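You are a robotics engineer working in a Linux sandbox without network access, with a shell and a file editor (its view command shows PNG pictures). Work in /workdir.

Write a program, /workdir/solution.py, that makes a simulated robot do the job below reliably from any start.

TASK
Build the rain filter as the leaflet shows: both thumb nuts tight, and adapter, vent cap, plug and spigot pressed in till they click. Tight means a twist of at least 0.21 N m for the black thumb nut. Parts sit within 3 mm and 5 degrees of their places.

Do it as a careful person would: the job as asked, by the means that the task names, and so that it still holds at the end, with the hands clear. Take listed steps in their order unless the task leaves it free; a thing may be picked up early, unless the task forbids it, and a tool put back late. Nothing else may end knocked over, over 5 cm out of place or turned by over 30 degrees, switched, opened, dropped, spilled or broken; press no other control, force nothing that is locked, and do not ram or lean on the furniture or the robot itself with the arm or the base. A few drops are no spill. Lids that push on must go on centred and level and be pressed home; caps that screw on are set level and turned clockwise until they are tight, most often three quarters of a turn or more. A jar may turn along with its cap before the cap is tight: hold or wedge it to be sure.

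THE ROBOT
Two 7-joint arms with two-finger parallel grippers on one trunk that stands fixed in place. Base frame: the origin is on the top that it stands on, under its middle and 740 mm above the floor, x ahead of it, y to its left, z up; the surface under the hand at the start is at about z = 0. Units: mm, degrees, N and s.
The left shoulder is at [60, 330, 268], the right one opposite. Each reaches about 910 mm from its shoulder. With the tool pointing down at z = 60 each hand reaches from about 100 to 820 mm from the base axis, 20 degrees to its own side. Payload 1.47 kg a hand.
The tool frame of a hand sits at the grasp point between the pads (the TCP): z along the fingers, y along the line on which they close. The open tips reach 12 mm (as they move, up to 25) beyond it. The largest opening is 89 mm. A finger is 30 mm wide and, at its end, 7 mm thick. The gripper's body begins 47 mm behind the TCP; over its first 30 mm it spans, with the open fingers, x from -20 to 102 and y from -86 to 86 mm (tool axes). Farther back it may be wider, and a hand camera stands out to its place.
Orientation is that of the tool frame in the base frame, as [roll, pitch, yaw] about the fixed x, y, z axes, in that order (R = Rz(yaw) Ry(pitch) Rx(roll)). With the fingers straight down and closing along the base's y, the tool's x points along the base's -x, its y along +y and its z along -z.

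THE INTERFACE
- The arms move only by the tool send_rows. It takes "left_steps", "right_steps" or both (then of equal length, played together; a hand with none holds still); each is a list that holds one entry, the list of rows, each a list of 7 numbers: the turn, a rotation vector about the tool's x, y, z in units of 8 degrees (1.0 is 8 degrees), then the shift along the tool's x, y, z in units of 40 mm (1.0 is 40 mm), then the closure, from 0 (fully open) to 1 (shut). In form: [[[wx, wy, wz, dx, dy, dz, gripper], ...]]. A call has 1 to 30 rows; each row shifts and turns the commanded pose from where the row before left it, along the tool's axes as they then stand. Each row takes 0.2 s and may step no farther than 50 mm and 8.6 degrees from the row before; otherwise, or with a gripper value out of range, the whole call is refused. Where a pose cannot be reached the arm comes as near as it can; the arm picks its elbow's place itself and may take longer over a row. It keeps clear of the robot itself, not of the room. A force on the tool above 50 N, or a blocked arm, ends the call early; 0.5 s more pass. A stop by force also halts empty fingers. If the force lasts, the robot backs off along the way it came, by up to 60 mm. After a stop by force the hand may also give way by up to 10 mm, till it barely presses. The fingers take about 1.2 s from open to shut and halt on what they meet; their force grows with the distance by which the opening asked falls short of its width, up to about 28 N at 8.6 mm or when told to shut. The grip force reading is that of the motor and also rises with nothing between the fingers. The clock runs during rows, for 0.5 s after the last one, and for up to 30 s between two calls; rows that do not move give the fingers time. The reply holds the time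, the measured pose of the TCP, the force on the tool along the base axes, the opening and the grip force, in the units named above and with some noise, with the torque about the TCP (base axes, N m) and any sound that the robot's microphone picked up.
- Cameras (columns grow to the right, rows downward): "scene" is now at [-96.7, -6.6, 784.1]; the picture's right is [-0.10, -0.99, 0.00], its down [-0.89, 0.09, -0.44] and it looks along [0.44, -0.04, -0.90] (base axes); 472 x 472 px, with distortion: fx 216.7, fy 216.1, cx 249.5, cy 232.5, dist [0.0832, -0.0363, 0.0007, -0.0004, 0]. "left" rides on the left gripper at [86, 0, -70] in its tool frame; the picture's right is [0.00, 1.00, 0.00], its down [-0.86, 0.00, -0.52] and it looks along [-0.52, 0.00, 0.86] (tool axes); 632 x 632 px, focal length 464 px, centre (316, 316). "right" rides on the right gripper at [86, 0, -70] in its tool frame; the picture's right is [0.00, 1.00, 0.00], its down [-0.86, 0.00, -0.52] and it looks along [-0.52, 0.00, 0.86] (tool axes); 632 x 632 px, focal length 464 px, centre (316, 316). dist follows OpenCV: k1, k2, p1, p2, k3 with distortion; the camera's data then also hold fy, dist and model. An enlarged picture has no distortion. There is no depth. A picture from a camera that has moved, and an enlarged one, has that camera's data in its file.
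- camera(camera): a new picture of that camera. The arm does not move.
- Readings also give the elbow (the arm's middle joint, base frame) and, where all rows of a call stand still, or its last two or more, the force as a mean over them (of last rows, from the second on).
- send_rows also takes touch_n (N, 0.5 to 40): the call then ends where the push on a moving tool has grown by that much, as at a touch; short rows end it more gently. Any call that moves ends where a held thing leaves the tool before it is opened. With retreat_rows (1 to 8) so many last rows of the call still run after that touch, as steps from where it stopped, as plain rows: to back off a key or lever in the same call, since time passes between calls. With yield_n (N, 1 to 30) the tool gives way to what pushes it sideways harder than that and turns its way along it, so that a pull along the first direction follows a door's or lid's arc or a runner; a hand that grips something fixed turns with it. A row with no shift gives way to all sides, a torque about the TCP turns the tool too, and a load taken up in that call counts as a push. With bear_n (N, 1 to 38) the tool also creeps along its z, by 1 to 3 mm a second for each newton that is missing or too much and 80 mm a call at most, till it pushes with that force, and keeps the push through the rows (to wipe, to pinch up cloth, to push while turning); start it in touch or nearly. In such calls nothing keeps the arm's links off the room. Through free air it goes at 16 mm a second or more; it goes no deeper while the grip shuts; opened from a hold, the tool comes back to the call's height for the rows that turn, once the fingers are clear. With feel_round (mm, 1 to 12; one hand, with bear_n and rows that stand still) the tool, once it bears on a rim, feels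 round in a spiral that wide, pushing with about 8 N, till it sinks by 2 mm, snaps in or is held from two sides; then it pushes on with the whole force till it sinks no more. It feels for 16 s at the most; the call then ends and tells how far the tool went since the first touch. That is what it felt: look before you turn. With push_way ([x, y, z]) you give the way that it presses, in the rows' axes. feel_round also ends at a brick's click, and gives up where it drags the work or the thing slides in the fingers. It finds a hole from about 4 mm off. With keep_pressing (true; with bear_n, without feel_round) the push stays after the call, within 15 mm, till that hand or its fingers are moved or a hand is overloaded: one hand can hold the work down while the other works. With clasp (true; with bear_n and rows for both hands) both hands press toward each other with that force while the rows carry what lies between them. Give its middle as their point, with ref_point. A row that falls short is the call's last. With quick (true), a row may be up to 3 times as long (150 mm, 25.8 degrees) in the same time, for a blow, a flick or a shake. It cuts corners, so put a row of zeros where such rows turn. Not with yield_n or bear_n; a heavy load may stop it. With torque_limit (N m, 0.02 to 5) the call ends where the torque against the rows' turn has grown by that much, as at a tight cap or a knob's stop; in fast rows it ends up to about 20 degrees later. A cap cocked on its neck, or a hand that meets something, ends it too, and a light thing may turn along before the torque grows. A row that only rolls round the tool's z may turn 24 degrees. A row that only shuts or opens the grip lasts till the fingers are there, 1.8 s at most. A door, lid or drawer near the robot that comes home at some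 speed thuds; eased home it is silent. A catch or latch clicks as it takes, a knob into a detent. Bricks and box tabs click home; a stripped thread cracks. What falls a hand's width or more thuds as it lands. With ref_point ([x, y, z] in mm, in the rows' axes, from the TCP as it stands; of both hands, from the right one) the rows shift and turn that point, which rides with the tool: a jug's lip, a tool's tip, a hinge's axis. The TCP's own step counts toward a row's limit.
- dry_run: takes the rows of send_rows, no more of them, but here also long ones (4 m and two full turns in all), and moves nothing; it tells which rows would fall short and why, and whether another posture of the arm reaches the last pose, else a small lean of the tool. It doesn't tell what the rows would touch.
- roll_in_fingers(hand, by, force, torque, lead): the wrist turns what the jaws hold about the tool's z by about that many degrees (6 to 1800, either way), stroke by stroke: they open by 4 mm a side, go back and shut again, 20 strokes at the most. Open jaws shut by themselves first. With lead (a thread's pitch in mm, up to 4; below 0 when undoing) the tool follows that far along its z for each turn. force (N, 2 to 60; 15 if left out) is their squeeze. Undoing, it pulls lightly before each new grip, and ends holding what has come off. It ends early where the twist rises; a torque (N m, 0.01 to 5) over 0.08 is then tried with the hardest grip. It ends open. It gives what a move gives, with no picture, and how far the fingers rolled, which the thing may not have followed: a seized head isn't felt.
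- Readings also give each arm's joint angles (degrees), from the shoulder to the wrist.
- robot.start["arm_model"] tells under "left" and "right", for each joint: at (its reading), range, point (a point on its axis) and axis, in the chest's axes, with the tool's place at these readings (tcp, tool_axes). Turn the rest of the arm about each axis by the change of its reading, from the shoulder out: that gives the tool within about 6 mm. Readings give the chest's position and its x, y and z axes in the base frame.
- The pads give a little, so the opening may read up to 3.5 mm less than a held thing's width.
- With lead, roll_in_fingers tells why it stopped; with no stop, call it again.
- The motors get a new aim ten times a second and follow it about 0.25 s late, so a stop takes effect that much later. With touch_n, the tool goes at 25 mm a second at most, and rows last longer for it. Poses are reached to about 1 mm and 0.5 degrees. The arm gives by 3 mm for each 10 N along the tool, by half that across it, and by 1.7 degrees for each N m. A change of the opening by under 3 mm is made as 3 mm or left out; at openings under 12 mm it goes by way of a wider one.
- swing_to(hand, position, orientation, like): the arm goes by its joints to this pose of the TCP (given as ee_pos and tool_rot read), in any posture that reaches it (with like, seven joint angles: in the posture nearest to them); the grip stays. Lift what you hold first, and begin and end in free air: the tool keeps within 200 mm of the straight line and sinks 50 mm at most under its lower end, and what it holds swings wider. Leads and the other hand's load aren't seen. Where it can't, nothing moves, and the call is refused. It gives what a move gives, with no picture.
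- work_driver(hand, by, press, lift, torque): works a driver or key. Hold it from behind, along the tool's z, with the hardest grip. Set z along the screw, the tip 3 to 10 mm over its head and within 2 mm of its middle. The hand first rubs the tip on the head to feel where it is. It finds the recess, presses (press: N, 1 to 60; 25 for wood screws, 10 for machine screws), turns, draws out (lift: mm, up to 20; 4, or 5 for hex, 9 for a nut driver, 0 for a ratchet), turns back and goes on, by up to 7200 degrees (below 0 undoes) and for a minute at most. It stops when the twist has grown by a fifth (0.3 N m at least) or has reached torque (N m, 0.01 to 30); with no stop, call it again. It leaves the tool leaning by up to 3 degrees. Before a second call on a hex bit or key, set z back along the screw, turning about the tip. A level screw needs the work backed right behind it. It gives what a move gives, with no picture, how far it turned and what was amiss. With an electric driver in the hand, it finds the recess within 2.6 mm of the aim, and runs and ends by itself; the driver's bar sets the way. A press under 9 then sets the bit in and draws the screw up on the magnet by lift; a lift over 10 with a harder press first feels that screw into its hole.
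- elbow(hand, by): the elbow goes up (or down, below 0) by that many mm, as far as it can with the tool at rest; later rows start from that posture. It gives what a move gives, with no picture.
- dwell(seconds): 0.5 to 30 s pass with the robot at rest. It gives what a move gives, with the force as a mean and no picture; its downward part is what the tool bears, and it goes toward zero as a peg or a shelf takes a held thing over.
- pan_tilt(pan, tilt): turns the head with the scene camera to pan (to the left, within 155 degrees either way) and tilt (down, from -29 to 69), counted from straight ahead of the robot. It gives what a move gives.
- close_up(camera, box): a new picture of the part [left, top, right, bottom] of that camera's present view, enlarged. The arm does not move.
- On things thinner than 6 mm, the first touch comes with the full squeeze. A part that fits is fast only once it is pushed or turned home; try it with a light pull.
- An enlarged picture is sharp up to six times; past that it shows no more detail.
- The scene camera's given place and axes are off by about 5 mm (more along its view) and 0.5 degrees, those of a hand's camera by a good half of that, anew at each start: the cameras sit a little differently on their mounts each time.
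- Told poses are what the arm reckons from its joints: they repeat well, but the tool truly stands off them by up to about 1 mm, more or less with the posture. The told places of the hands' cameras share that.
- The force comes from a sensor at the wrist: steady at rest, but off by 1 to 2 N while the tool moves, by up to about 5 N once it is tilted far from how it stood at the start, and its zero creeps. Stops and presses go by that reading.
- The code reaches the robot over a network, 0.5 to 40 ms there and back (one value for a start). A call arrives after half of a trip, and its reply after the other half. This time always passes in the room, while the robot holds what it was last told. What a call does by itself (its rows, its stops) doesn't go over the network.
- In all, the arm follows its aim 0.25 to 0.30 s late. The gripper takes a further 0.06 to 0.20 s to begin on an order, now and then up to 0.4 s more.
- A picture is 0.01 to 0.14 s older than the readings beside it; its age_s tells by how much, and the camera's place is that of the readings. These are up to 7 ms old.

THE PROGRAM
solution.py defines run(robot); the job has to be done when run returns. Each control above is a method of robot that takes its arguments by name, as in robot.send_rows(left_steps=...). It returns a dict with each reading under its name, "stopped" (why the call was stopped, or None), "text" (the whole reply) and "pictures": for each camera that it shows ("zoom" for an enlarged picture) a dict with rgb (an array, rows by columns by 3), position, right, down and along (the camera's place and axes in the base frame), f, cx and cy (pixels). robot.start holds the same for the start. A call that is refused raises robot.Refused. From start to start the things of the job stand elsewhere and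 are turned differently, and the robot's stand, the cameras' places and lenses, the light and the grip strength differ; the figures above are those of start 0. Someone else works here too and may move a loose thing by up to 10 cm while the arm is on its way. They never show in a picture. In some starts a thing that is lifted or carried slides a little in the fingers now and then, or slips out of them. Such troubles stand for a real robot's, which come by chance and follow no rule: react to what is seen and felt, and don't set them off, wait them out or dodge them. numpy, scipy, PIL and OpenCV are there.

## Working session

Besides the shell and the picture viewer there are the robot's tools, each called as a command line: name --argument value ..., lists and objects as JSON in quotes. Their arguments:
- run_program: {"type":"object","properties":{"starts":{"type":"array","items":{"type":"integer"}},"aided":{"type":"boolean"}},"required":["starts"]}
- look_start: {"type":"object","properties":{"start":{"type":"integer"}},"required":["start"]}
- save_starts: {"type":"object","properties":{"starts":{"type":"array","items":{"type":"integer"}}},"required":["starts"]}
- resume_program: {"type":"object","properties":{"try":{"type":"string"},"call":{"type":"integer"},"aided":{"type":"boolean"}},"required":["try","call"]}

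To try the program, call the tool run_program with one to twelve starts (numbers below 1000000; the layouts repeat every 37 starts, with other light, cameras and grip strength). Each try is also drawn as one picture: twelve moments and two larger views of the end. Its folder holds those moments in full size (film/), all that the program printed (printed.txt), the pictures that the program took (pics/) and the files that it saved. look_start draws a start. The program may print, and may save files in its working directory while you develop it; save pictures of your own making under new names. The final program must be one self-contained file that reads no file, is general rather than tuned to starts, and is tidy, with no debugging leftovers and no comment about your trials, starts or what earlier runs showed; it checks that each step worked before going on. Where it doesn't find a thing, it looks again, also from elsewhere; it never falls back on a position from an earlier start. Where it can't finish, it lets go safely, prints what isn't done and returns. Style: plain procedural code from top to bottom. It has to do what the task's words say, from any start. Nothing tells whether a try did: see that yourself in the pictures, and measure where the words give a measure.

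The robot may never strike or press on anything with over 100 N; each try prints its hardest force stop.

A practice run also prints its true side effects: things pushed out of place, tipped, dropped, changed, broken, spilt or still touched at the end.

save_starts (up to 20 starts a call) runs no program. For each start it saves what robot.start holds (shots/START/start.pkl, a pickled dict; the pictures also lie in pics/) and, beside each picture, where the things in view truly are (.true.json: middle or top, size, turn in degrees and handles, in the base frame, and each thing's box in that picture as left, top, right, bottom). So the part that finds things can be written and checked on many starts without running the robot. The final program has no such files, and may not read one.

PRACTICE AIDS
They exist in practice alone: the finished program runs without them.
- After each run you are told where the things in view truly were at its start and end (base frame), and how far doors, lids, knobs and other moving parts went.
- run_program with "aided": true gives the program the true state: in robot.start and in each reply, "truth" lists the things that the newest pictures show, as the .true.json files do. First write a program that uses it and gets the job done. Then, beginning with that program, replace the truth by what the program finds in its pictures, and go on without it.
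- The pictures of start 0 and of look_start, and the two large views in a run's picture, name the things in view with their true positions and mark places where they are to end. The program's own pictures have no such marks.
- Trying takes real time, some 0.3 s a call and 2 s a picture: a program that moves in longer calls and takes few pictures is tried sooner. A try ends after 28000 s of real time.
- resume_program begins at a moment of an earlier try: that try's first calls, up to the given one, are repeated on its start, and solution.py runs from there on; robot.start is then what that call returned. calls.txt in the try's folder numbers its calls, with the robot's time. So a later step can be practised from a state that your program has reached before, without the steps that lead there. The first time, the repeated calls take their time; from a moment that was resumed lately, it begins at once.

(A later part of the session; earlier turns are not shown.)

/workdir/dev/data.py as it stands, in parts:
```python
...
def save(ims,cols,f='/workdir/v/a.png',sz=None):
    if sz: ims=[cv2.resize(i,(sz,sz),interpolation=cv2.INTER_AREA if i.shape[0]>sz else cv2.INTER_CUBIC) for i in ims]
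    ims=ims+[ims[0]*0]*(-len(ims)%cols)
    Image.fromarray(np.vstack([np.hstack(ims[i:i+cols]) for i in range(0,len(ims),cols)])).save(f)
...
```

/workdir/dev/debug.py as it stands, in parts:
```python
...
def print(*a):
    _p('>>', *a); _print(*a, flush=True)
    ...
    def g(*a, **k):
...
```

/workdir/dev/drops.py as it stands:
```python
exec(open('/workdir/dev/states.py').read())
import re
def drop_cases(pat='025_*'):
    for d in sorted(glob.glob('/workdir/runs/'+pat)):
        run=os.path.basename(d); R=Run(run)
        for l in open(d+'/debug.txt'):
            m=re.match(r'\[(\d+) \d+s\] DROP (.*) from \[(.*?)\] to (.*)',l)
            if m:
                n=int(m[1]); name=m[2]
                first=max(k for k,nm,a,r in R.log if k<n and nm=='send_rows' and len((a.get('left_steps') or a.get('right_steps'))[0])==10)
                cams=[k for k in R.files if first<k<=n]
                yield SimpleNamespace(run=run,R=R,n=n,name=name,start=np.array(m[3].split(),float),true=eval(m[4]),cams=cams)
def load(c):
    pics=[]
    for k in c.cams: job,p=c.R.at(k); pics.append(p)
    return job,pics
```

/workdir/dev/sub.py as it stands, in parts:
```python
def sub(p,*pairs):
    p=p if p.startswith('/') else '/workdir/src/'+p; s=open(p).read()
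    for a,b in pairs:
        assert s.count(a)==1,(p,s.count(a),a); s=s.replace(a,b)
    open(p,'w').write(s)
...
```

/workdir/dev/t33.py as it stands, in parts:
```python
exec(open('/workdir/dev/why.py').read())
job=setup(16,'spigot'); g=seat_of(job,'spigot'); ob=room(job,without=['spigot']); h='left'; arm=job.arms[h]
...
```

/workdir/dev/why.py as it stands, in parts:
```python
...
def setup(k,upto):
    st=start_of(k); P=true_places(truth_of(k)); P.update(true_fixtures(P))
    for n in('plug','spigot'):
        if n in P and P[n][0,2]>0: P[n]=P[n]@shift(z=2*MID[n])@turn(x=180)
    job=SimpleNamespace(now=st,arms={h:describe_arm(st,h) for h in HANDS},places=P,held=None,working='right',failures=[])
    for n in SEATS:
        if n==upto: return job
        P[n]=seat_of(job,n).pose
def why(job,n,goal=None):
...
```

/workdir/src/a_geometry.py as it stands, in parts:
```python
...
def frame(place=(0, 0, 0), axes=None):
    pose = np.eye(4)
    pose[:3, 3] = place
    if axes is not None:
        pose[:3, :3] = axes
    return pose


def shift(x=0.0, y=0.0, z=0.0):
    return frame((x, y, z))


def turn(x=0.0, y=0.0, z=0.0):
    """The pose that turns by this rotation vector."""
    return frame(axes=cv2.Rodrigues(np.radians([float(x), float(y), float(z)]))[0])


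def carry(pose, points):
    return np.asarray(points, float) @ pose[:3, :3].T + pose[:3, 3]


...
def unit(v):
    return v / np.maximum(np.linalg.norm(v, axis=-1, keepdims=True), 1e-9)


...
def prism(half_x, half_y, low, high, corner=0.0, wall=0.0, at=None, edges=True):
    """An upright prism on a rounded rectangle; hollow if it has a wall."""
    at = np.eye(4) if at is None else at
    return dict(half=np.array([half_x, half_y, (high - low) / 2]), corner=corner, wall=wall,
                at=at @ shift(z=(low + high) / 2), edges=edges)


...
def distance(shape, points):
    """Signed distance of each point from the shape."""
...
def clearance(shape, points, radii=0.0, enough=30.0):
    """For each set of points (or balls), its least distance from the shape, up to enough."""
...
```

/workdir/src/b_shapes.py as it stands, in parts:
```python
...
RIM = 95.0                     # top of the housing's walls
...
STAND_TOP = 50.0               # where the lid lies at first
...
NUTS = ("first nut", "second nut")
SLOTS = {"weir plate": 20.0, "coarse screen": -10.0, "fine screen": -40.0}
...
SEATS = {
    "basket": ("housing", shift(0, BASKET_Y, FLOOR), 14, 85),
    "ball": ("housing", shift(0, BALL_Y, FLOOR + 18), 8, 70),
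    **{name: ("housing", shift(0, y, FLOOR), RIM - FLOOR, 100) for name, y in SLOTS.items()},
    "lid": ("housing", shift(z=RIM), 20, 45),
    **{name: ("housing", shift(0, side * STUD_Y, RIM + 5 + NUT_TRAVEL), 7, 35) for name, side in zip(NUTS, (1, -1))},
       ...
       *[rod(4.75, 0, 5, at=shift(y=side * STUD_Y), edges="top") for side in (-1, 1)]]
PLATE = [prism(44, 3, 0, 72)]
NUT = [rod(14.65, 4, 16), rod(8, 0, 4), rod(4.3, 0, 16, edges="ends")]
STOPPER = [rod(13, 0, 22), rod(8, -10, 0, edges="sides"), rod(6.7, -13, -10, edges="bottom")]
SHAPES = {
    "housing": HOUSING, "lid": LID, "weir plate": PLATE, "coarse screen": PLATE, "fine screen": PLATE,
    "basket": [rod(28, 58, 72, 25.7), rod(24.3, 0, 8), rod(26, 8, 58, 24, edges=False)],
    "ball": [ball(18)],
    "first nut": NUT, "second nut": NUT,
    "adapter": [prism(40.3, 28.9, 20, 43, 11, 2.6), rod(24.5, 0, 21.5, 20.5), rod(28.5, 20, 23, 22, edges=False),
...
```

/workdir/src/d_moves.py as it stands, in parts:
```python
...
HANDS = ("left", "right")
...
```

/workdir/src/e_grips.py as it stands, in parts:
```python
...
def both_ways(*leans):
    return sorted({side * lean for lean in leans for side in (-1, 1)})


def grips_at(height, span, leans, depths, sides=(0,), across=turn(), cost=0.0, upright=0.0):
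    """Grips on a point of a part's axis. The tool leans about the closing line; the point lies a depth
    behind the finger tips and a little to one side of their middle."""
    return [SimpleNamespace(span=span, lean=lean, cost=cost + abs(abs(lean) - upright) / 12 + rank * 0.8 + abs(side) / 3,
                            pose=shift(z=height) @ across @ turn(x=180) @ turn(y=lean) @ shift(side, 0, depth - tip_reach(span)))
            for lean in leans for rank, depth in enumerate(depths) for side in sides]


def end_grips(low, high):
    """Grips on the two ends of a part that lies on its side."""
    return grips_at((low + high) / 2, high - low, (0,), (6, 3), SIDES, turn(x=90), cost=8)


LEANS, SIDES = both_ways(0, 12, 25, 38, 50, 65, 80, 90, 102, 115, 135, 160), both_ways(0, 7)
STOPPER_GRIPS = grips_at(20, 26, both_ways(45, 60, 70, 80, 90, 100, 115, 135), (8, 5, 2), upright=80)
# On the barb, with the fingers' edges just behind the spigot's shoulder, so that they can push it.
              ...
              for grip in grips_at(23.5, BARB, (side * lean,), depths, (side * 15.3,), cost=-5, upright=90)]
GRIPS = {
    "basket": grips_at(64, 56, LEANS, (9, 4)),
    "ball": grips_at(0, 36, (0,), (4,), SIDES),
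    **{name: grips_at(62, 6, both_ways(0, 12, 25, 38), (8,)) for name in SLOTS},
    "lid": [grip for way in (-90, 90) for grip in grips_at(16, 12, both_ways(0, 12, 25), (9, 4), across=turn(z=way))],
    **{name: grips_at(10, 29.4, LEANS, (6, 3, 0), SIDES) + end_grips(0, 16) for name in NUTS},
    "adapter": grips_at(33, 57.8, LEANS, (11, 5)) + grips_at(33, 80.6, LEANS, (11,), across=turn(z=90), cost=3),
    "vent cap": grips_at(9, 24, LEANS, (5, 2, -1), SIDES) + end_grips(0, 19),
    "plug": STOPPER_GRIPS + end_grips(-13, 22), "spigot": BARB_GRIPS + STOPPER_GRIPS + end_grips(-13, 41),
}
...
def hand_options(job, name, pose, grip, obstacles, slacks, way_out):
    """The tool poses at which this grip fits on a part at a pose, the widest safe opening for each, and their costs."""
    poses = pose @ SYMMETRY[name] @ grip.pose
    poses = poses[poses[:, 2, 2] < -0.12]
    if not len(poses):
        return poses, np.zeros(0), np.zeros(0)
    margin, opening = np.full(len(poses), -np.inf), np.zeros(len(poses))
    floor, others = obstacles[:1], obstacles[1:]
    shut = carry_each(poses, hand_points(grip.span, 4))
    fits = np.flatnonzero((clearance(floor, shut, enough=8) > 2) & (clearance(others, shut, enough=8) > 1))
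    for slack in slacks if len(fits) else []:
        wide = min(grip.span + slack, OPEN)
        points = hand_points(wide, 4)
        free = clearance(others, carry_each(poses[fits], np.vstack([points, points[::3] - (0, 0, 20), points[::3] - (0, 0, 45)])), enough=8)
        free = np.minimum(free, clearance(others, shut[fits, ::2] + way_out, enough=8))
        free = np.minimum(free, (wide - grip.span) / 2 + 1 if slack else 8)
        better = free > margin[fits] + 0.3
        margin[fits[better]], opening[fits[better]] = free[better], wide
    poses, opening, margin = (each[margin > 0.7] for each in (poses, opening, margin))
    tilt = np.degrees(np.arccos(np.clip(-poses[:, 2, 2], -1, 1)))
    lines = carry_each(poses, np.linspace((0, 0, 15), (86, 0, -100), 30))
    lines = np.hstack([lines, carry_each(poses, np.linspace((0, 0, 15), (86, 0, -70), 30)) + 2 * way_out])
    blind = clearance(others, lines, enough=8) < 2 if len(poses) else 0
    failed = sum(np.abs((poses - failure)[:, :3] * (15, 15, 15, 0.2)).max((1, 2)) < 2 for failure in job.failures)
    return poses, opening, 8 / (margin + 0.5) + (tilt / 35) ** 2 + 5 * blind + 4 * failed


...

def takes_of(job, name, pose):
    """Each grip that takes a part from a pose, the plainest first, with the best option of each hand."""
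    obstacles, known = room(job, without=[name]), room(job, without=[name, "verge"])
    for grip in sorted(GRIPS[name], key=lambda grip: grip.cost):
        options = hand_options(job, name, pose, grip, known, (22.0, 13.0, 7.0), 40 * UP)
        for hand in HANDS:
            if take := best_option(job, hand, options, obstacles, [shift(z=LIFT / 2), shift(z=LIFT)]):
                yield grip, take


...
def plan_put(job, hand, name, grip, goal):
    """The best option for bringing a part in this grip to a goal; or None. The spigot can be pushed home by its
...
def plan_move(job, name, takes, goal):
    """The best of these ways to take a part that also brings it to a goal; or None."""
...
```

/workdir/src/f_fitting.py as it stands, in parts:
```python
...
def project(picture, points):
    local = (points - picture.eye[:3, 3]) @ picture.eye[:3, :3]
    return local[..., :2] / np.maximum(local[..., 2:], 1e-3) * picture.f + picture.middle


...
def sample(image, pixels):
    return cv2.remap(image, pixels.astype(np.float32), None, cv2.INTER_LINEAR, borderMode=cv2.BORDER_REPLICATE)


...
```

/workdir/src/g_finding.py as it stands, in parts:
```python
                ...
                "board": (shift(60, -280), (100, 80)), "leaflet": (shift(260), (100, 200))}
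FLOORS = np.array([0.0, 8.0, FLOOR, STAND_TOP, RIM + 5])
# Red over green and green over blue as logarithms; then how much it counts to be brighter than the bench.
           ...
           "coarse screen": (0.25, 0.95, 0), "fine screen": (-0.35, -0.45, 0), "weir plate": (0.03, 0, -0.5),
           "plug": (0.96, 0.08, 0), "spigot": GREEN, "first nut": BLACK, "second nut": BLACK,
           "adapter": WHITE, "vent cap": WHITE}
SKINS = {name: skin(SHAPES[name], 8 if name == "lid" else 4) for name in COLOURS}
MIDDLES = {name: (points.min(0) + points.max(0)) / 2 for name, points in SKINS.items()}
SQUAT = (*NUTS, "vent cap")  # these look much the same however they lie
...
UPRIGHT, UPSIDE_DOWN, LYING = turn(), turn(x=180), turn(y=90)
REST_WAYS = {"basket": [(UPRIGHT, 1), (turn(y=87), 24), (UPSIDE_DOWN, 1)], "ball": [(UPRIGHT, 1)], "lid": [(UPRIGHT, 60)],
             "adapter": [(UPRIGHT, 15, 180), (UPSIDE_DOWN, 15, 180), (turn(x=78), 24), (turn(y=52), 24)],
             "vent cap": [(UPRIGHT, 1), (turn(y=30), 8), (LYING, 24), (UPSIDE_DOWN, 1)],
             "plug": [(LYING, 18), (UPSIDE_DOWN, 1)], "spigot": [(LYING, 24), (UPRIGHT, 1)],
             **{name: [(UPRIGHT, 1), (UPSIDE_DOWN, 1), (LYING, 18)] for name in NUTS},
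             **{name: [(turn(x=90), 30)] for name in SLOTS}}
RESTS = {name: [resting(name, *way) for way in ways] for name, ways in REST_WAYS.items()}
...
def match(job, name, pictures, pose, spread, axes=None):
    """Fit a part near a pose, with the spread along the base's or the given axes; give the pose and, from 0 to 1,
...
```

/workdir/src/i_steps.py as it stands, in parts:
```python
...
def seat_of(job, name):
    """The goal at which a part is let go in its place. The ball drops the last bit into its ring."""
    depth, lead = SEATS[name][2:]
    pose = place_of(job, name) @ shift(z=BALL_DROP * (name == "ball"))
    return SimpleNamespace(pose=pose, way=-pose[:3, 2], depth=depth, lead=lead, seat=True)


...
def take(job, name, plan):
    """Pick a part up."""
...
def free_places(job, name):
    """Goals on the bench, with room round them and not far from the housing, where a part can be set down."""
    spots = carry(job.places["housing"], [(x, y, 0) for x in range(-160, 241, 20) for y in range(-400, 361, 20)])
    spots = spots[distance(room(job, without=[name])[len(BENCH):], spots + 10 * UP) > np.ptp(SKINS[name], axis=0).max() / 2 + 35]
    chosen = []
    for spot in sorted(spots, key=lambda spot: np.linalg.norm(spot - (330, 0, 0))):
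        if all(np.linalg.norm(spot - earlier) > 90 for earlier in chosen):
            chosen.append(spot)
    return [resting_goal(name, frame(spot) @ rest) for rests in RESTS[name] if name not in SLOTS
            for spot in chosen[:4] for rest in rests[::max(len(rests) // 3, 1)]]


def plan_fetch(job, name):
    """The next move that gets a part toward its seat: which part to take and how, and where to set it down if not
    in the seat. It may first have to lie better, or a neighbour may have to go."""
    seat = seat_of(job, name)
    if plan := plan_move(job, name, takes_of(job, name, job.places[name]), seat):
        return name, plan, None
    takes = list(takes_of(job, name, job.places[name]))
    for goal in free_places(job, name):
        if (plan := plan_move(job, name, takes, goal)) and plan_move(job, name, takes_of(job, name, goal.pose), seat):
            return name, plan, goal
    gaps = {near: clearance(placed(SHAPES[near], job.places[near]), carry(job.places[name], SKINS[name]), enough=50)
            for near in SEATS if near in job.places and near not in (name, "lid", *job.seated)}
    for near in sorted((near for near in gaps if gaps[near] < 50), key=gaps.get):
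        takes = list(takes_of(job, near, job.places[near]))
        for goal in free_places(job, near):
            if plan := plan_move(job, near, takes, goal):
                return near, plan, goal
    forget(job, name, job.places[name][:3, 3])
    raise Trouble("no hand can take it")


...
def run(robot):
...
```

View /workdir/v/a.png

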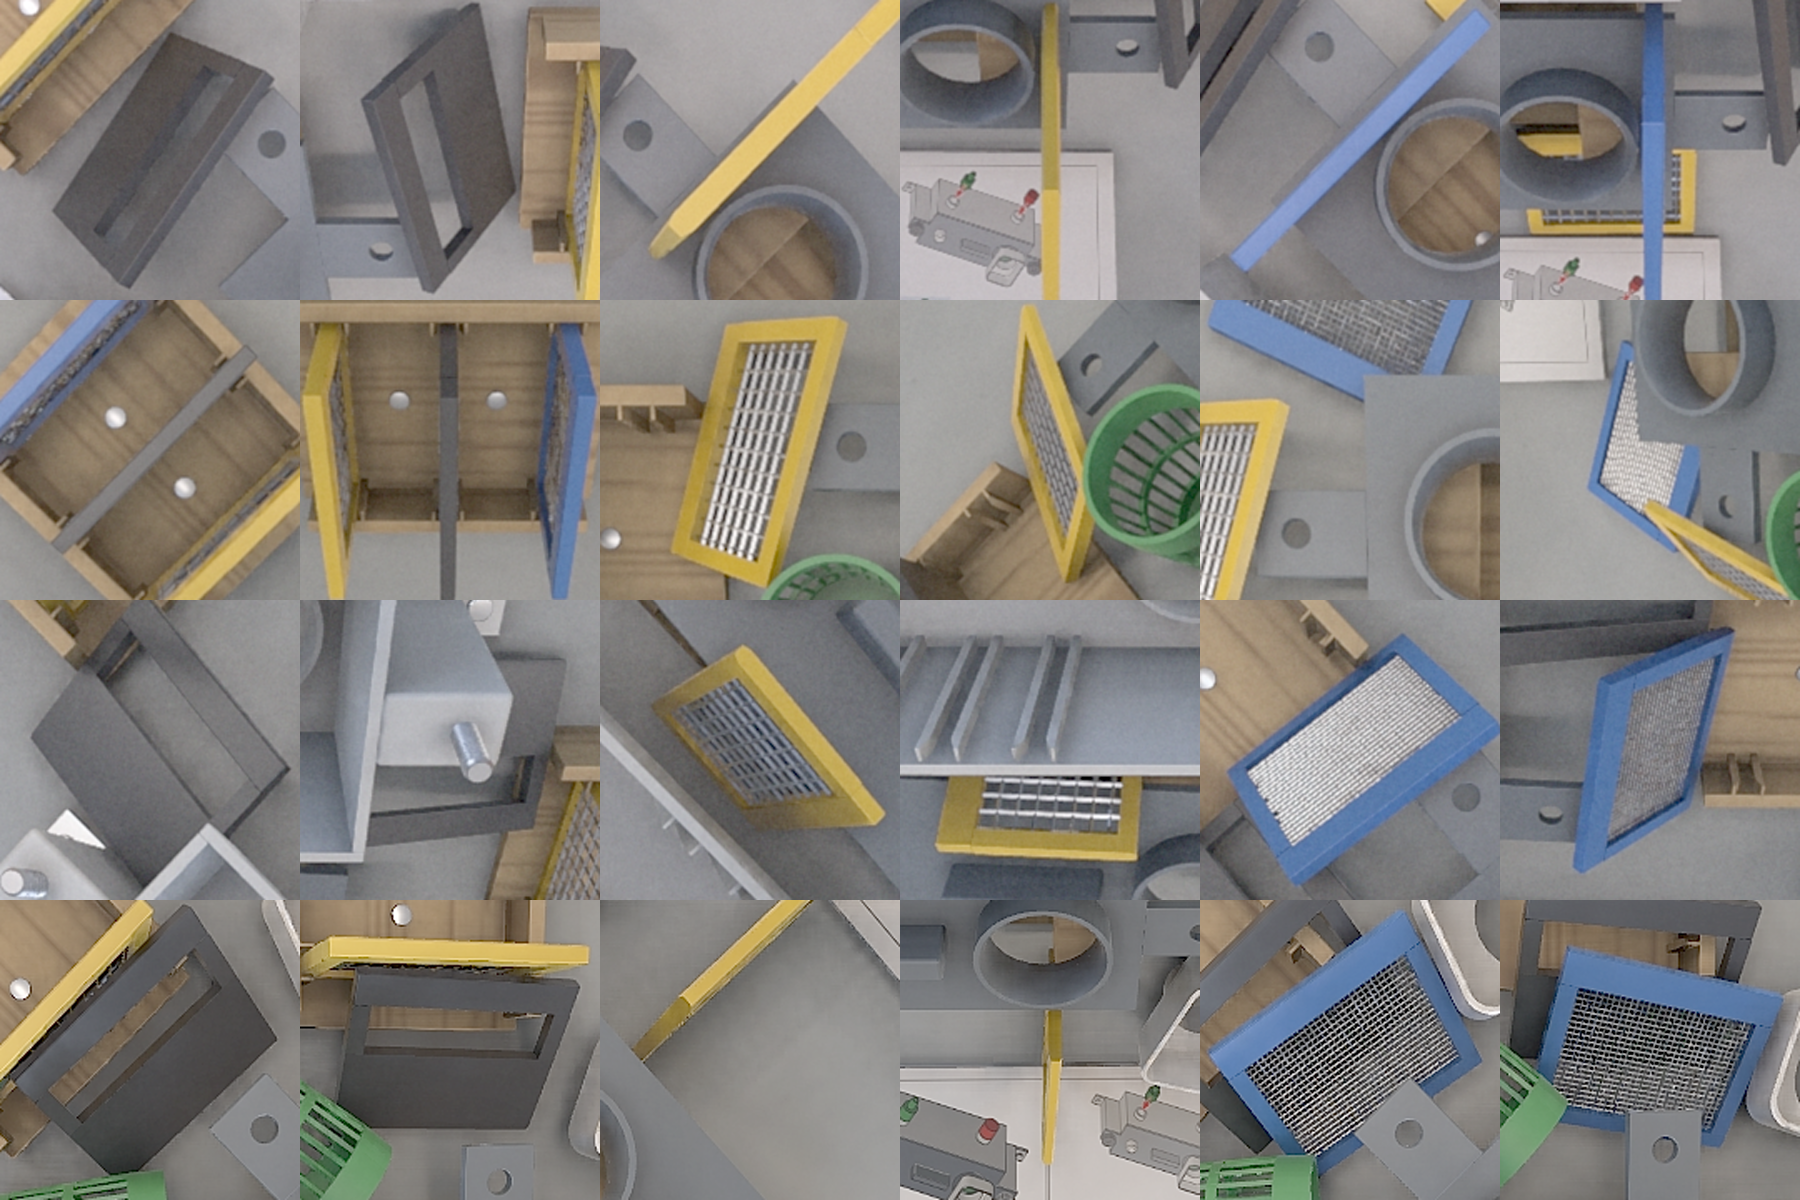

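```bash
cd /workdir && cat > dev/t60.py <<'E'
exec(open('/workdir/dev/drops.py').read())
ims=[]
for c in drop_cases():
    if c.name in SLOTS and (c.run[-2:],c.name[0]) in [('48','w'),('41','w'),('48','f'),('43','c'),('46','f'),('46','w')]:
        job,pics=load(c); job.places.pop(c.name,None)
        ctr,tilt,yaw=c.true; best=None
        for y in range(0,360,10):
          for t in (tilt,):
            pose=frame(ctr)@turn(z=y)@turn(x=t)@shift(z=-36)
            f=match(job,c.name,pics,pose,(1,1,1,5,5,5))
            if not best or f[1]>best[1]: best=f
        pose=match(job,c.name,pics,best[0],(1,1,1,2,2,2))[0]
        print(c.run,c.name,c.true,round(best[1],2),carry(pose,MIDDLES[c.name]))
        p=max(pics,key=lambda p:abs(unit(p.eye[:3,3]-ctr)@pose[:3,1])); side=np.sign((p.eye[:3,3]-ctr)@pose[:3,1])
        X,Z=np.meshgrid(np.arange(-50,50,0.2),np.arange(80,-8,-0.2))
        im=sample(p.shot['rgb'],project(p,carry(pose,np.stack([X,0*X+3*side,Z],-1)))); im=(255*(im/255)**0.55).astype(np.uint8)
        for z in range(0,73,6): im[int((80-z)*5),::8]=(255,0,255)
        for x in (-44,-38,-32,32,38,44): im[::8,int((x+50)*5)]=(255,0,255)
        ims.append(im)
save(ims,3)
E
OMP_NUM_THREADS=1 python dev/t60.py
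```

```text
025_start41 weir plate ([358.0, 206.0, 32.0], 30, -79.0) 0.64 [357.8 205.6  31.7]
025_start43 coarse screen ([394.0, 16.0, 36.0], 136, 73.0) 0.61 [394.3  16.4  35.7]
025_start46 weir plate ([312.0, 197.0, 25.0], 75, 128.0) 0.32 [312.3 196.7  25.1]
025_start46 fine screen ([385.0, 217.0, 36.0], 43, -98.0) 0.62 [385.  216.7  36.8]
025_start48 weir plate ([382.0, 324.0, 22.0], 56, -92.0) 0.45 [381.9 324.1  22.3]
025_start48 fine screen ([395.0, 309.0, 18.0], 63, -100.0) 0.53 [394.8 307.4  17.9]
```

View /workdir/v/a.png

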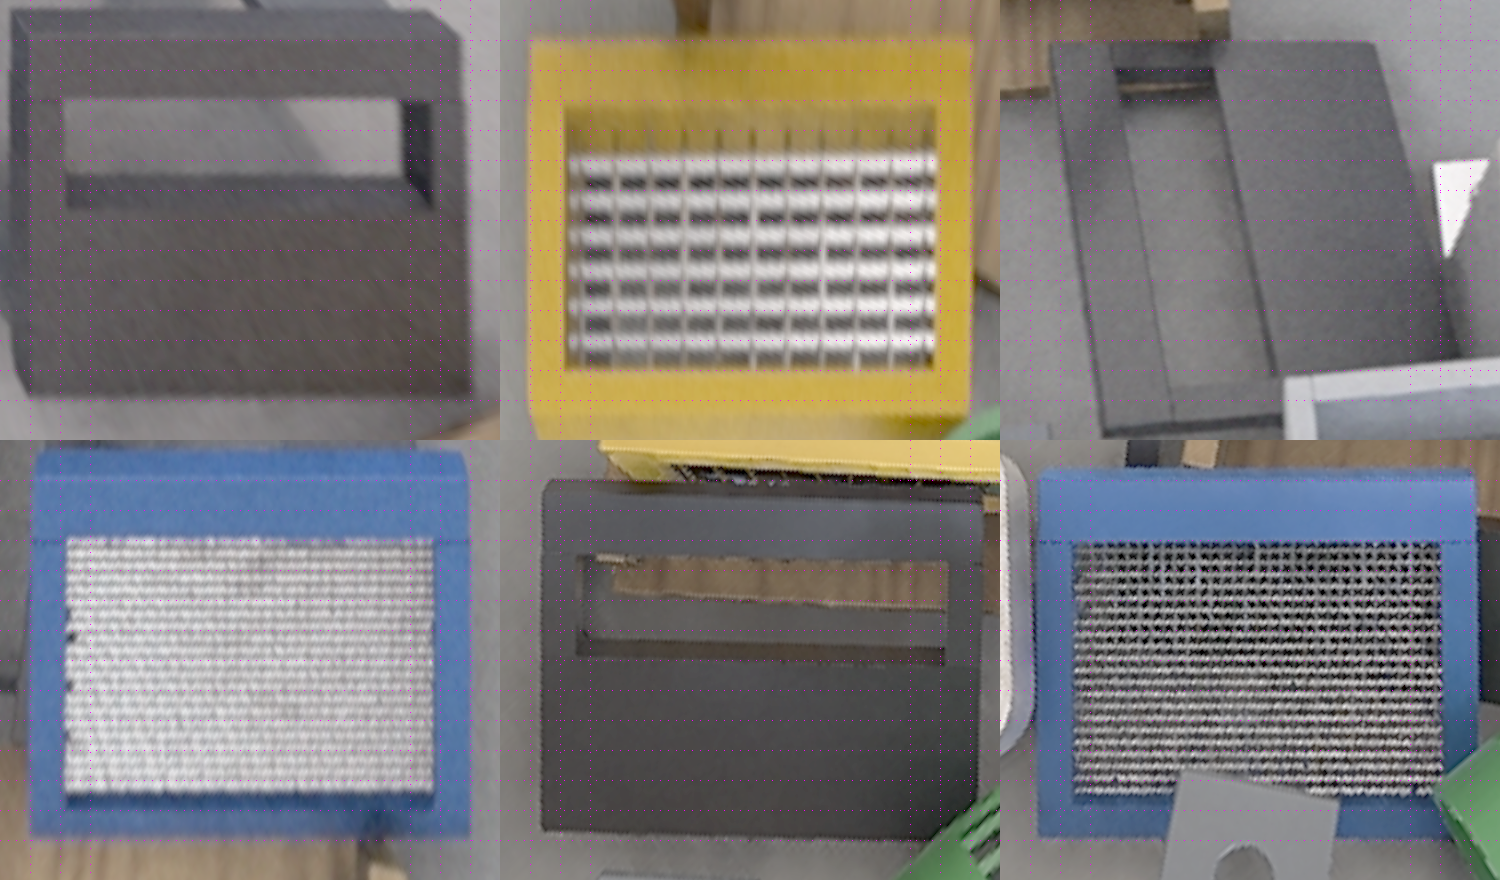

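```bash
cd /workdir && cp -r src /tmp/src_ctx10_start && mkdir -p dev/keep && cp -r src dev/keep/src_ctx10_start && cat dev/sub.py dev/why.py dev/lib.py dev/both.sh dev/build.sh dev/dbg.sh dev/logger.py
```

```text
def sub(p,*pairs):
    p=p if p.startswith('/') else '/workdir/src/'+p; s=open(p).read()
    for a,b in pairs:
        assert s.count(a)==1,(p,s.count(a),a); s=s.replace(a,b)
    open(p,'w').write(s)
def between(p,a,b,new):
    p=p if p.startswith('/') else '/workdir/src/'+p; s=open(p).read()
    i=s.index(a); j=s.index(b,i) if b else len(s); open(p,'w').write(s[:i]+new+s[j:])
exec(open('/workdir/dev/lib.py').read())
np.set_printoptions(precision=1,suppress=True,linewidth=150)
def setup(k,upto):
    st=start_of(k); P=true_places(truth_of(k)); P.update(true_fixtures(P))
    for n in('plug','spigot'):
        if n in P and P[n][0,2]>0: P[n]=P[n]@shift(z=2*MID[n])@turn(x=180)
    job=SimpleNamespace(now=st,arms={h:describe_arm(st,h) for h in HANDS},places=P,held=None,working='right',failures=[])
    for n in SEATS:
        if n==upto: return job
        P[n]=seat_of(job,n).pose
def why(job,n,goal=None):
    P=job.places; g=goal or seat_of(job,n); ob=room(job,without=[n])
    near={m:round(float(clearance(placed(SHAPES[m],P[m]),carry(P[n],SKINS[n]))),1) for m in P if m!=n}
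    print(n,(inverse(P['housing'])@P[n])[:3,3],'axis',P[n][:3,2],{m:v for m,v in near.items() if v<25})
    o=[]
    for grip in GRIPS[n]:
        t=hand_options(job,n,P[n],grip,ob,(22.,13.,7.),40*UP); p=hand_options(job,n,g.pose,grip,ob,(12.,6.),-g.way*g.lead/2)
        if len(t[0]): o.append(f"{grip.lean}:{len(t[0])}{''.join(h[0] for h in HANDS if best_option(job,h,t,ob,LIFT*UP))}>{len(p[0])}{''.join(h[0] for h in HANDS if best_option(job,h,p,ob,-g.way*g.lead))}")
    print('   ',' '.join(o))
if __name__=='__main__' and len(sys.argv)>1 and ':' in sys.argv[1]:
  for a in sys.argv[1:]:
    k,n=a.split(':'); print(k,end=' '); why(setup(int(k),n),n)
import glob, pickle, json, sys, time
exec(''.join(open(f).read() for f in sorted(glob.glob('/workdir/src/*.py'))))
exec(open('/workdir/dev/truth.py').read())
def start_of(k): return pickle.load(open(f'/workdir/shots/{k}/start.pkl','rb'))
def truth_of(k):
    out=[]
    for c in('scene','left','right'):
        for t in json.load(open(f'/workdir/shots/{k}/pics/000_{c}.true.json'))['things']:
            if not any(o['name']==t['name'] and o['centre']==t['centre'] for o in out): out.append(t)
    return out
#!/bin/bash
export OMP_NUM_THREADS=1; cd /workdir
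timeout ${T:-560} python3 $1 0 2 "${@:2}" > v/o0.txt 2>&1 &
timeout ${T:-560} python3 $1 1 2 "${@:2}" > v/o1.txt 2>&1; wait; cat v/o0.txt v/o1.txt
#!/bin/bash
# build.sh [extra files]: solution.py from src and the extras
cd /workdir; cat src/*.py "$@" > solution.py; python3 -m py_compile solution.py && wc -l solution.py
#!/bin/bash
cd /workdir; dev/build.sh dev/logger.py dev/truth.py dev/debug.py "$@"

import pickle as _pickle
class Logged:
    def __init__(s,robot):
        s._r=robot; s.start=robot.start; s.Refused=robot.Refused; s.n=0; s.f=open('log.pkl','wb'); s.truth=robot.start.get('truth',[])
        s.put('start',{},robot.start)
    def put(s,name,a,r):
        _pickle.dump((s.n,name,a,{k:v for k,v in r.items() if k!='pictures'}),s.f); s.f.flush()
    def __getattr__(s,name):
        def f(**a):
            s.n+=1
            try: r=getattr(s._r,name)(**a)
            except s._r.Refused as e: s.put(name,a,{'refused':str(e)}); raise
            s.put(name,a,r); s.truth=r.get('truth',s.truth); return r
        return f
```

```bash
cd /workdir && cat > /tmp/e1.py <<'E'
exec(open('dev/sub.py').read())
sub('b_shapes.py',
 ('PLATE = [prism(44, 3, 0, 72)]\n','WEIR, SCREEN = ([prism(44, 3, 0, 72), prism(37, 3, sill, 60)] for sill in (38, 6))  # a plate and its window\n'),
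 ('"weir plate": PLATE, "coarse screen": PLATE, "fine screen": PLATE,','"weir plate": WEIR, "coarse screen": SCREEN, "fine screen": SCREEN,'))
sub('e_grips.py',
 ('GRIPS = {\n    "basket"','''# By the faces, best at the middle of the top edge; or, when it lies flat, by its two long edges.
PLATE_GRIPS = (grips_at(62, 6, both_ways(0, 12, 25, 38), (8,))
               + [grip for way, out in ((0, 26), (180, 26), (90, 34), (-90, 34)) for along in (-26, 0, 26)
                  for grip in grips_at(36, 6, both_ways(0, 45), (8,), (0,), turn(y=way) @ shift(along, 0, out), cost=6)]
               + [grip for lean, depth in ((12, -1.6), (25, -5.3)) for way in (-90, 90)
                  for grip in grips_at(36, 72, (-lean, lean), (depth,), (0,), turn(x=way), cost=12)])
GRIPS = {
    "basket"'''),
 ('**{name: grips_at(62, 6, both_ways(0, 12, 25, 38), (8,)) for name in SLOTS},','**dict.fromkeys(SLOTS, PLATE_GRIPS),'),
 ('(clearance(floor, shut, enough=8) > 2)','(clearance(floor, shut, enough=8) > 1)'),
 ('''def takes_of(job, name, pose):
    """Each grip that takes''','''def takes_of(job, name, pose, grips=None):
    """Each grip that takes'''),
 ('sorted(GRIPS[name], key=','sorted(GRIPS[name] if grips is None else grips, key='))
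sub('g_finding.py',
 ('STAND_TOP, RIM + 5])','STAND_TOP, STAND_TOP + 5, RIM + 5])'),
 ('MIDDLES = {','SKINS.update({name: SKINS[name][distance(SHAPES[name][1:], SKINS[name]) > 1] for name in SLOTS})\nMIDDLES = {'),
 ('(turn(x=78), 24), (turn(y=52), 24)]','(LYING, 24), (turn(x=90), 24)]'),
 ('**{name: [(turn(x=90), 30)] for name in SLOTS}}','**{name: [(turn(x=90), 30), (UPRIGHT, 15, 180), (LYING, 30), (UPSIDE_DOWN, 15, 180)] for name in SLOTS}}'))
sub('i_steps.py',
 ('''for rests in RESTS[name] if name not in SLOTS
            for spot in chosen[:4] for rest in rests[::max(len(rests) // 3, 1)]]''','''for spot in chosen[:4]
            for rests in RESTS[name] for rest in rests[::max(len(rests) // 5, 1)]]'''),
 ('''    for goal in free_places(job, name):
        if (plan := plan_move(job, name, takes, goal)) and plan_move(job, name, takes_of(job, name, goal.pose), seat):
            return name, plan, goal
''','''    suiting = [grip for grip in GRIPS[name] if any(plan_put(job, hand, name, grip, seat) for hand in HANDS)]
    for goal in free_places(job, name) if takes else []:
        if plan_move(job, name, takes_of(job, name, goal.pose, suiting), seat) and (plan := plan_move(job, name, takes, goal)):
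            return name, plan, goal
'''))
E
python /tmp/e1.py; cat > dev/t39.py <<'E'
# can each part be brought to its seat from each way of resting?
exec(open('/workdir/dev/why.py').read())
names=(sys.argv[3:] or ['weir plate','basket','first nut','adapter','vent cap','plug','spigot','lid'])[int(sys.argv[1])::int(sys.argv[2])]
for n in names:
    for way,rests in zip(REST_WAYS[n],RESTS[n]):
        out=[]
        for rest in rests[::max(len(rests)//2,1)][:2]:
            job=setup(0,n); job.seated=[m for m in list(SEATS)[:list(SEATS).index(n)]]; job.last_seen={}
            for m in list(SEATS)[list(SEATS).index(n)+1:]:
                if m!='lid': job.places.pop(m,None)
            job.places[n]=shift(200,170) @ turn(z=20)@rest; t=time.time()
            try: m,p,s=plan_fetch(job,n); out.append(f'{p.take.hand[0]}{p.grip.lean}/s{p.grip.span}/{p.cost:.0f}{"->"+str(np.round(s.pose[2,:3],1)) if s else ""} {time.time()-t:.0f}s')
            except Trouble: out.append(f'NONE {time.time()-t:.0f}s')
        print(n,np.round(way[0][2,:3],1),out,flush=True)
E
dev/both.sh dev/t39.py
```

```text
weir plate [0. 1. 0.] ['r-25/s72/22->[-1.  0.  0.] 12s', 'r-25/s72/22->[-1.  0.  0.] 12s']
weir plate [0. 0. 1.] ['r0/s6/3 0s', 'r0/s6/3 0s']
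weir plate [-1.  0.  0.] ['l38/s6/11 1s', 'l38/s6/11 1s']
weir plate [ 0.  0. -1.] ['l45/s6/17->[-1.  0.  0.] 11s', 'r45/s6/18->[-1.  0.  0.] 12s']
first nut [0. 0. 1.] ['r0/s29.4/2 0s']
first nut [ 0.  0. -1.] ['NONE 126s']
first nut [-1.  0.  0.] ['r-50/s29.4/12 6s', 'r50/s29.4/11 6s']
vent cap [0. 0. 1.] ['r0/s24/2 0s']
vent cap [-0.5  0.   0.9] ['r0/s24/3 0s', 'r0/s24/3 0s']
vent cap [-1.  0.  0.] ['r-65/s24/17 12s', 'r-65/s24/16 12s']
vent cap [ 0.  0. -1.] ['r-115/s24/26->[-1.  0.  0.] 76s']
spigot [-1.  0.  0.] ['r90/s14.0/4 1s', 'r-90/s14.0/3 1s']
spigot [0. 0. 1.] ['l-60/s14.0/10 4s']
basket [0. 0. 1.] ['r0/s56/4 0s']
basket [-1.   0.   0.1] ['r-38/s56/15 4s', 'l38/s56/15 4s']
basket [ 0.  0. -1.] ['NONE 2s']
adapter [0. 0. 1.] ['r0/s57.8/3 0s', 'r0/s57.8/2 0s']
adapter [ 0.  0. -1.] ['NONE 3s', 'NONE 3s']
adapter [-1.  0.  0.] ['r-50/s57.8/13 3s', 'l38/s57.8/12 3s']
adapter [0. 1. 0.] ['r-80/s80.6/15->[0. 1. 0.] 13s', 'r80/s80.6/13->[0. 1. 0.] 13s']
plug [-1.  0.  0.] ['r90/s26/5 1s', 'r80/s26/5 1s']
plug [ 0.  0. -1.] ['NONE 5s']
lid [0. 0. 1.] ['r0/s12/2 0s', 'r0/s12/3 0s']
```

```bash
cd /workdir && cat > /tmp/e2.py <<'E'
exec(open('dev/sub.py').read())
sub('e_grips.py',
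 ('LEANS, SIDES = both_ways(0, 12, 25, 38, 50, 65, 80, 90, 102, 115, 135, 160), both_ways(0, 7)\n',
  'LEANS, SIDES = both_ways(0, 12, 25, 38, 50, 65, 80, 90, 102), both_ways(0, 7)\nFROM_BELOW = both_ways(115, 130, 145, 160)  # leans for a part that is upside down\n'),
 ('both_ways(45, 60, 70, 80, 90, 100, 115, 135), (8, 5, 2), upright=80)','both_ways(45, 60, 70, 80, 90, 100, 115), (8, 5, 2), upright=80)'),
 ('"basket": grips_at(64, 56, LEANS, (9, 4)),','"basket": grips_at(64, 56, LEANS, (9, 4)) + grips_at(6, 49.5, FROM_BELOW, (9,)),'),
 ('**{name: grips_at(10, 29.4, LEANS, (6, 3, 0), SIDES) + end_grips(0, 16) for name in NUTS},',
  '**dict.fromkeys(NUTS, grips_at(10, 29.4, LEANS, (6, 3, 0), SIDES) + grips_at(6, 29.4, FROM_BELOW, (3,), SIDES) + end_grips(0, 16)),'),
 ('''"adapter": grips_at(33, 57.8, LEANS, (11, 5)) + grips_at(33, 80.6, LEANS, (11,), across=turn(z=90), cost=3),''',
  '''"adapter": (grips_at(33, 57.8, LEANS, (11, 5)) + grips_at(33, 80.6, LEANS, (11,), across=turn(z=90), cost=3)
                + grips_at(4, 49, FROM_BELOW, (3,), SIDES)),'''),
 ('(5, 2, -1), SIDES) + end_grips(0, 19),','(5, 2, -1), SIDES) + grips_at(6, 24, FROM_BELOW, (3,), SIDES) + end_grips(0, 19),'),
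 ('"plug": STOPPER_GRIPS + end_grips(-13, 22), "spigot"','"plug": STOPPER_GRIPS + grips_at(6, 26, FROM_BELOW, (3,), SIDES) + end_grips(-13, 22),\n    "spigot"'))
E
python /tmp/e2.py; dev/both.sh dev/t39.py basket 'first nut' adapter 'vent cap' plug
```

```text
basket [0. 0. 1.] ['r0/s56/4 0s']
basket [-1.   0.   0.1] ['r-38/s56/15 4s', 'l38/s56/15 5s']
basket [ 0.  0. -1.] ['r-115/s49.5/17->[-1.   0.   0.1] 12s']
adapter [0. 0. 1.] ['r0/s57.8/3 0s', 'r0/s57.8/2 0s']
adapter [ 0.  0. -1.] ['r-130/s49/18->[-1.  0.  0.] 18s', 'NONE 54s']
adapter [-1.  0.  0.] ['r-50/s57.8/13 3s', 'l38/s57.8/12 3s']
adapter [0. 1. 0.] ['r-80/s80.6/15->[0. 1. 0.] 15s', 'r80/s80.6/13->[0. 1. 0.] 14s']
plug [-1.  0.  0.] ['r90/s26/5 2s', 'r80/s26/5 2s']
plug [ 0.  0. -1.] ['NONE 40s']
first nut [0. 0. 1.] ['r0/s29.4/2 0s']
first nut [ 0.  0. -1.] ['l-115/s29.4/26->[-1.  0.  0.] 22s']
first nut [-1.  0.  0.] ['r-50/s29.4/12 8s', 'r50/s29.4/11 8s']
vent cap [0. 0. 1.] ['r0/s24/2 0s']
vent cap [-0.5  0.   0.9] ['r0/s24/3 0s', 'r0/s24/3 0s']
vent cap [-1.  0.  0.] ['r-65/s24/17 15s', 'r-65/s24/16 14s']
vent cap [ 0.  0. -1.] ['NONE 116s']
```

```bash
cd /workdir && cat > dev/t61.py <<'E'
exec(open('/workdir/dev/why.py').read())
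n,k,r=[('vent cap',3,0),('plug',1,0),('adapter',1,7)][int(sys.argv[1])]
job=setup(0,n); job.seated=[m for m in list(SEATS)[:list(SEATS).index(n)]]; job.last_seen={}
for m in list(SEATS)[list(SEATS).index(n)+1:]:
    if m!='lid': job.places.pop(m,None)
job.places[n]=shift(200,170) @ turn(z=20)@RESTS[n][k][r]
seat=seat_of(job,n)
takes=list(takes_of(job,n,job.places[n])); print(n,sorted({(g.lean,g.span,t.hand[0]) for g,t in takes}))
suiting = [grip for grip in GRIPS[n] if any(plan_put(job, hand, n, grip, seat) for hand in HANDS)]
print('suit',sorted({(g.lean,g.span) for g in suiting}))
for goal in free_places(job,n):
    if abs(goal.pose[2,2])>0.1: continue
    a=plan_move(job,n,takes_of(job,n,goal.pose,suiting),seat); b=plan_move(job,n,takes,goal)
    print(goal.pose[:3,3],goal.pose[:3,2],a and (a.take.hand,a.grip.lean),b and (b.take.hand,b.grip.lean),flush=True)
E
dev/both.sh dev/t61.py
```

```text
vent cap [(-160, 24, 'l'), (-160, 24, 'r'), (-145, 24, 'l'), (-145, 24, 'r'), (-130, 24, 'l'), (-130, 24, 'r'), (-115, 24, 'l'), (-115, 24, 'r'), (145, 24, 'l'), (145, 24, 'r'), (160, 24, 'l'), (160, 24, 'r')]
suit [(-80, 24), (-65, 24), (-50, 24), (-38, 24), (-25, 24), (-12, 24), (0, 24), (12, 24), (25, 24), (38, 24), (50, 24), (65, 24), (80, 24)]
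[190.5 100.   11.9] [1. 0. 0.] None None
[195.2  91.8  11.9] [0.5 0.9 0. ] ('left', -25) None
[204.8  91.8  11.9] [-0.5  0.9  0. ] ('right', -65) None
[209.5 100.   11.9] [-1.  0.  0.] ('right', -65) None
[204.8 108.2  11.9] [-0.5 -0.9  0. ] None None
[195.2 108.2  11.9] [ 0.5 -0.9  0. ] None None
[150.5 -20.   11.9] [1. 0. 0.] None None
[155.2 -28.2  11.9] [0.5 0.9 0. ] None None
[164.8 -28.2  11.9] [-0.5  0.9  0. ] ('right', -65) None
[169.5 -20.   11.9] [-1.  0.  0.] ('left', -80) None
[164.8 -11.8  11.9] [-0.5 -0.9  0. ] ('left', 65) None
[155.2 -11.8  11.9] [ 0.5 -0.9  0. ] None None
[250.5 180.   11.9] [1. 0. 0.] ('right', -65) None
[255.2 171.8  11.9] [0.5 0.9 0. ] ('right', 65) None
[264.8 171.8  11.9] [-0.5  0.9  0. ] ('right', 80) None
[269.5 180.   11.9] [-1.  0.  0.] ('right', -65) None
[264.8 188.2  11.9] [-0.5 -0.9  0. ] ('right', 80) None
[255.2 188.2  11.9] [ 0.5 -0.9  0. ] ('right', 80) None
[ 150.5 -120.    11.9] [1. 0. 0.] None None
[ 155.2 -128.2   11.9] [0.5 0.9 0. ] None None
[ 164.8 -128.2   11.9] [-0.5  0.9  0. ] ('right', 65) None
[ 169.5 -120.    11.9] [-1.  0.  0.] ('left', -65) None
[ 164.8 -111.8   11.9] [-0.5 -0.9  0. ] ('left', -80) None
[ 155.2 -111.8   11.9] [ 0.5 -0.9  0. ] None None
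plug [(-160, 26, 'l'), (-160, 26, 'r'), (-145, 26, 'l'), (-145, 26, 'r'), (-130, 26, 'l'), (-130, 26, 'r'), (-115, 26, 'l'), (-115, 26, 'r'), (145, 26, 'l'), (145, 26, 'r'), (160, 26, 'l'), (160, 26, 'r')]
suit [(-80, 26), (-70, 26), (-60, 26), (-45, 26), (80, 26), (90, 26)]
[175.5 100.   12.9] [1. 0. 0.] ('right', 90) None
[177.8  96.1  12.9] [0.5 0.9 0. ] ('right', 80) None
[182.2  96.1  12.9] [-0.5  0.9  0. ] ('right', 90) None
[184.5 100.   12.9] [-1.  0.  0.] ('right', 80) None
[182.2 103.9  12.9] [-0.5 -0.9  0. ] ('right', 80) None
[177.8 103.9  12.9] [ 0.5 -0.9  0. ] None None
[135.5   0.   12.9] [1. 0. 0.] None None
[137.8  -3.9  12.9] [0.5 0.9 0. ] ('right', 80) None
[142.2  -3.9  12.9] [-0.5  0.9  0. ] ('right', 80) None
[144.5  -0.   12.9] [-1.  0.  0.] None None
[142.2   3.9  12.9] [-0.5 -0.9  0. ] ('left', 80) None
[137.8   3.9  12.9] [ 0.5 -0.9  0. ] ('left', 80) None
[255.5 180.   12.9] [1. 0. 0.] ('right', 90) None
[257.8 176.1  12.9] [0.5 0.9 0. ] ('right', 90) None
[262.2 176.1  12.9] [-0.5  0.9  0. ] ('right', 90) None
[264.5 180.   12.9] [-1.  0.  0.] ('right', 80) None
[262.2 183.9  12.9] [-0.5 -0.9  0. ] ('right', 80) None
[257.8 183.9  12.9] [ 0.5 -0.9  0. ] ('right', 80) None
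[ 135.5 -100.    12.9] [1. 0. 0.] ('left', -80) None
[ 137.8 -103.9   12.9] [0.5 0.9 0. ] ('right', 80) None
[ 142.2 -103.9   12.9] [-0.5  0.9  0. ] ('right', 80) None
[ 144.5 -100.    12.9] [-1.  0.  0.] ('right', 80) None
[142.2 -96.1  12.9] [-0.5 -0.9  0. ] ('left', 80) None
[137.8 -96.1  12.9] [ 0.5 -0.9  0. ] ('left', 80) None
```

```bash
cd /workdir && cat > /tmp/e3.py <<'E'
exec(open('dev/sub.py').read())
sub('e_grips.py',
 ('grips_at(6, 24, FROM_BELOW, (3,), SIDES)','grips_at(5, 24, FROM_BELOW, (2,), (-4, 4))'),
 ('grips_at(6, 26, FROM_BELOW, (3,), SIDES)','grips_at(6, 26, FROM_BELOW, (3,), (-4, 4))'),
 ('+ grips_at(4, 49, FROM_BELOW, (3,), SIDES)),','+ [grip for way in (0, 90) for grip in grips_at(4, 49, FROM_BELOW, (3,), SIDES, turn(z=way))]),'))
E
python /tmp/e3.py; dev/both.sh dev/t39.py  adapter 'vent cap' plug
```

```text
adapter [0. 0. 1.] ['r0/s57.8/3 0s', 'r0/s57.8/2 0s']
adapter [ 0.  0. -1.] ['r-130/s49/18->[-1.  0.  0.] 22s', 'r-130/s49/18->[0. 1. 0.] 49s']
adapter [-1.  0.  0.] ['r-50/s57.8/13 3s', 'l38/s57.8/12 3s']
adapter [0. 1. 0.] ['r-80/s80.6/15->[0. 1. 0.] 14s', 'r80/s80.6/13->[0. 1. 0.] 13s']
plug [-1.  0.  0.] ['r90/s26/5 2s', 'r80/s26/5 2s']
plug [ 0.  0. -1.] ['r-115/s26/23->[-1.  0.  0.] 10s']
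vent cap [0. 0. 1.] ['r0/s24/2 0s']
vent cap [-0.5  0.   0.9] ['r0/s24/3 0s', 'r0/s24/3 0s']
vent cap [-1.  0.  0.] ['r-65/s24/17 14s', 'r-65/s24/16 14s']
vent cap [ 0.  0. -1.] ['r145/s24/20->[-1.  0.  0.] 65s']
```

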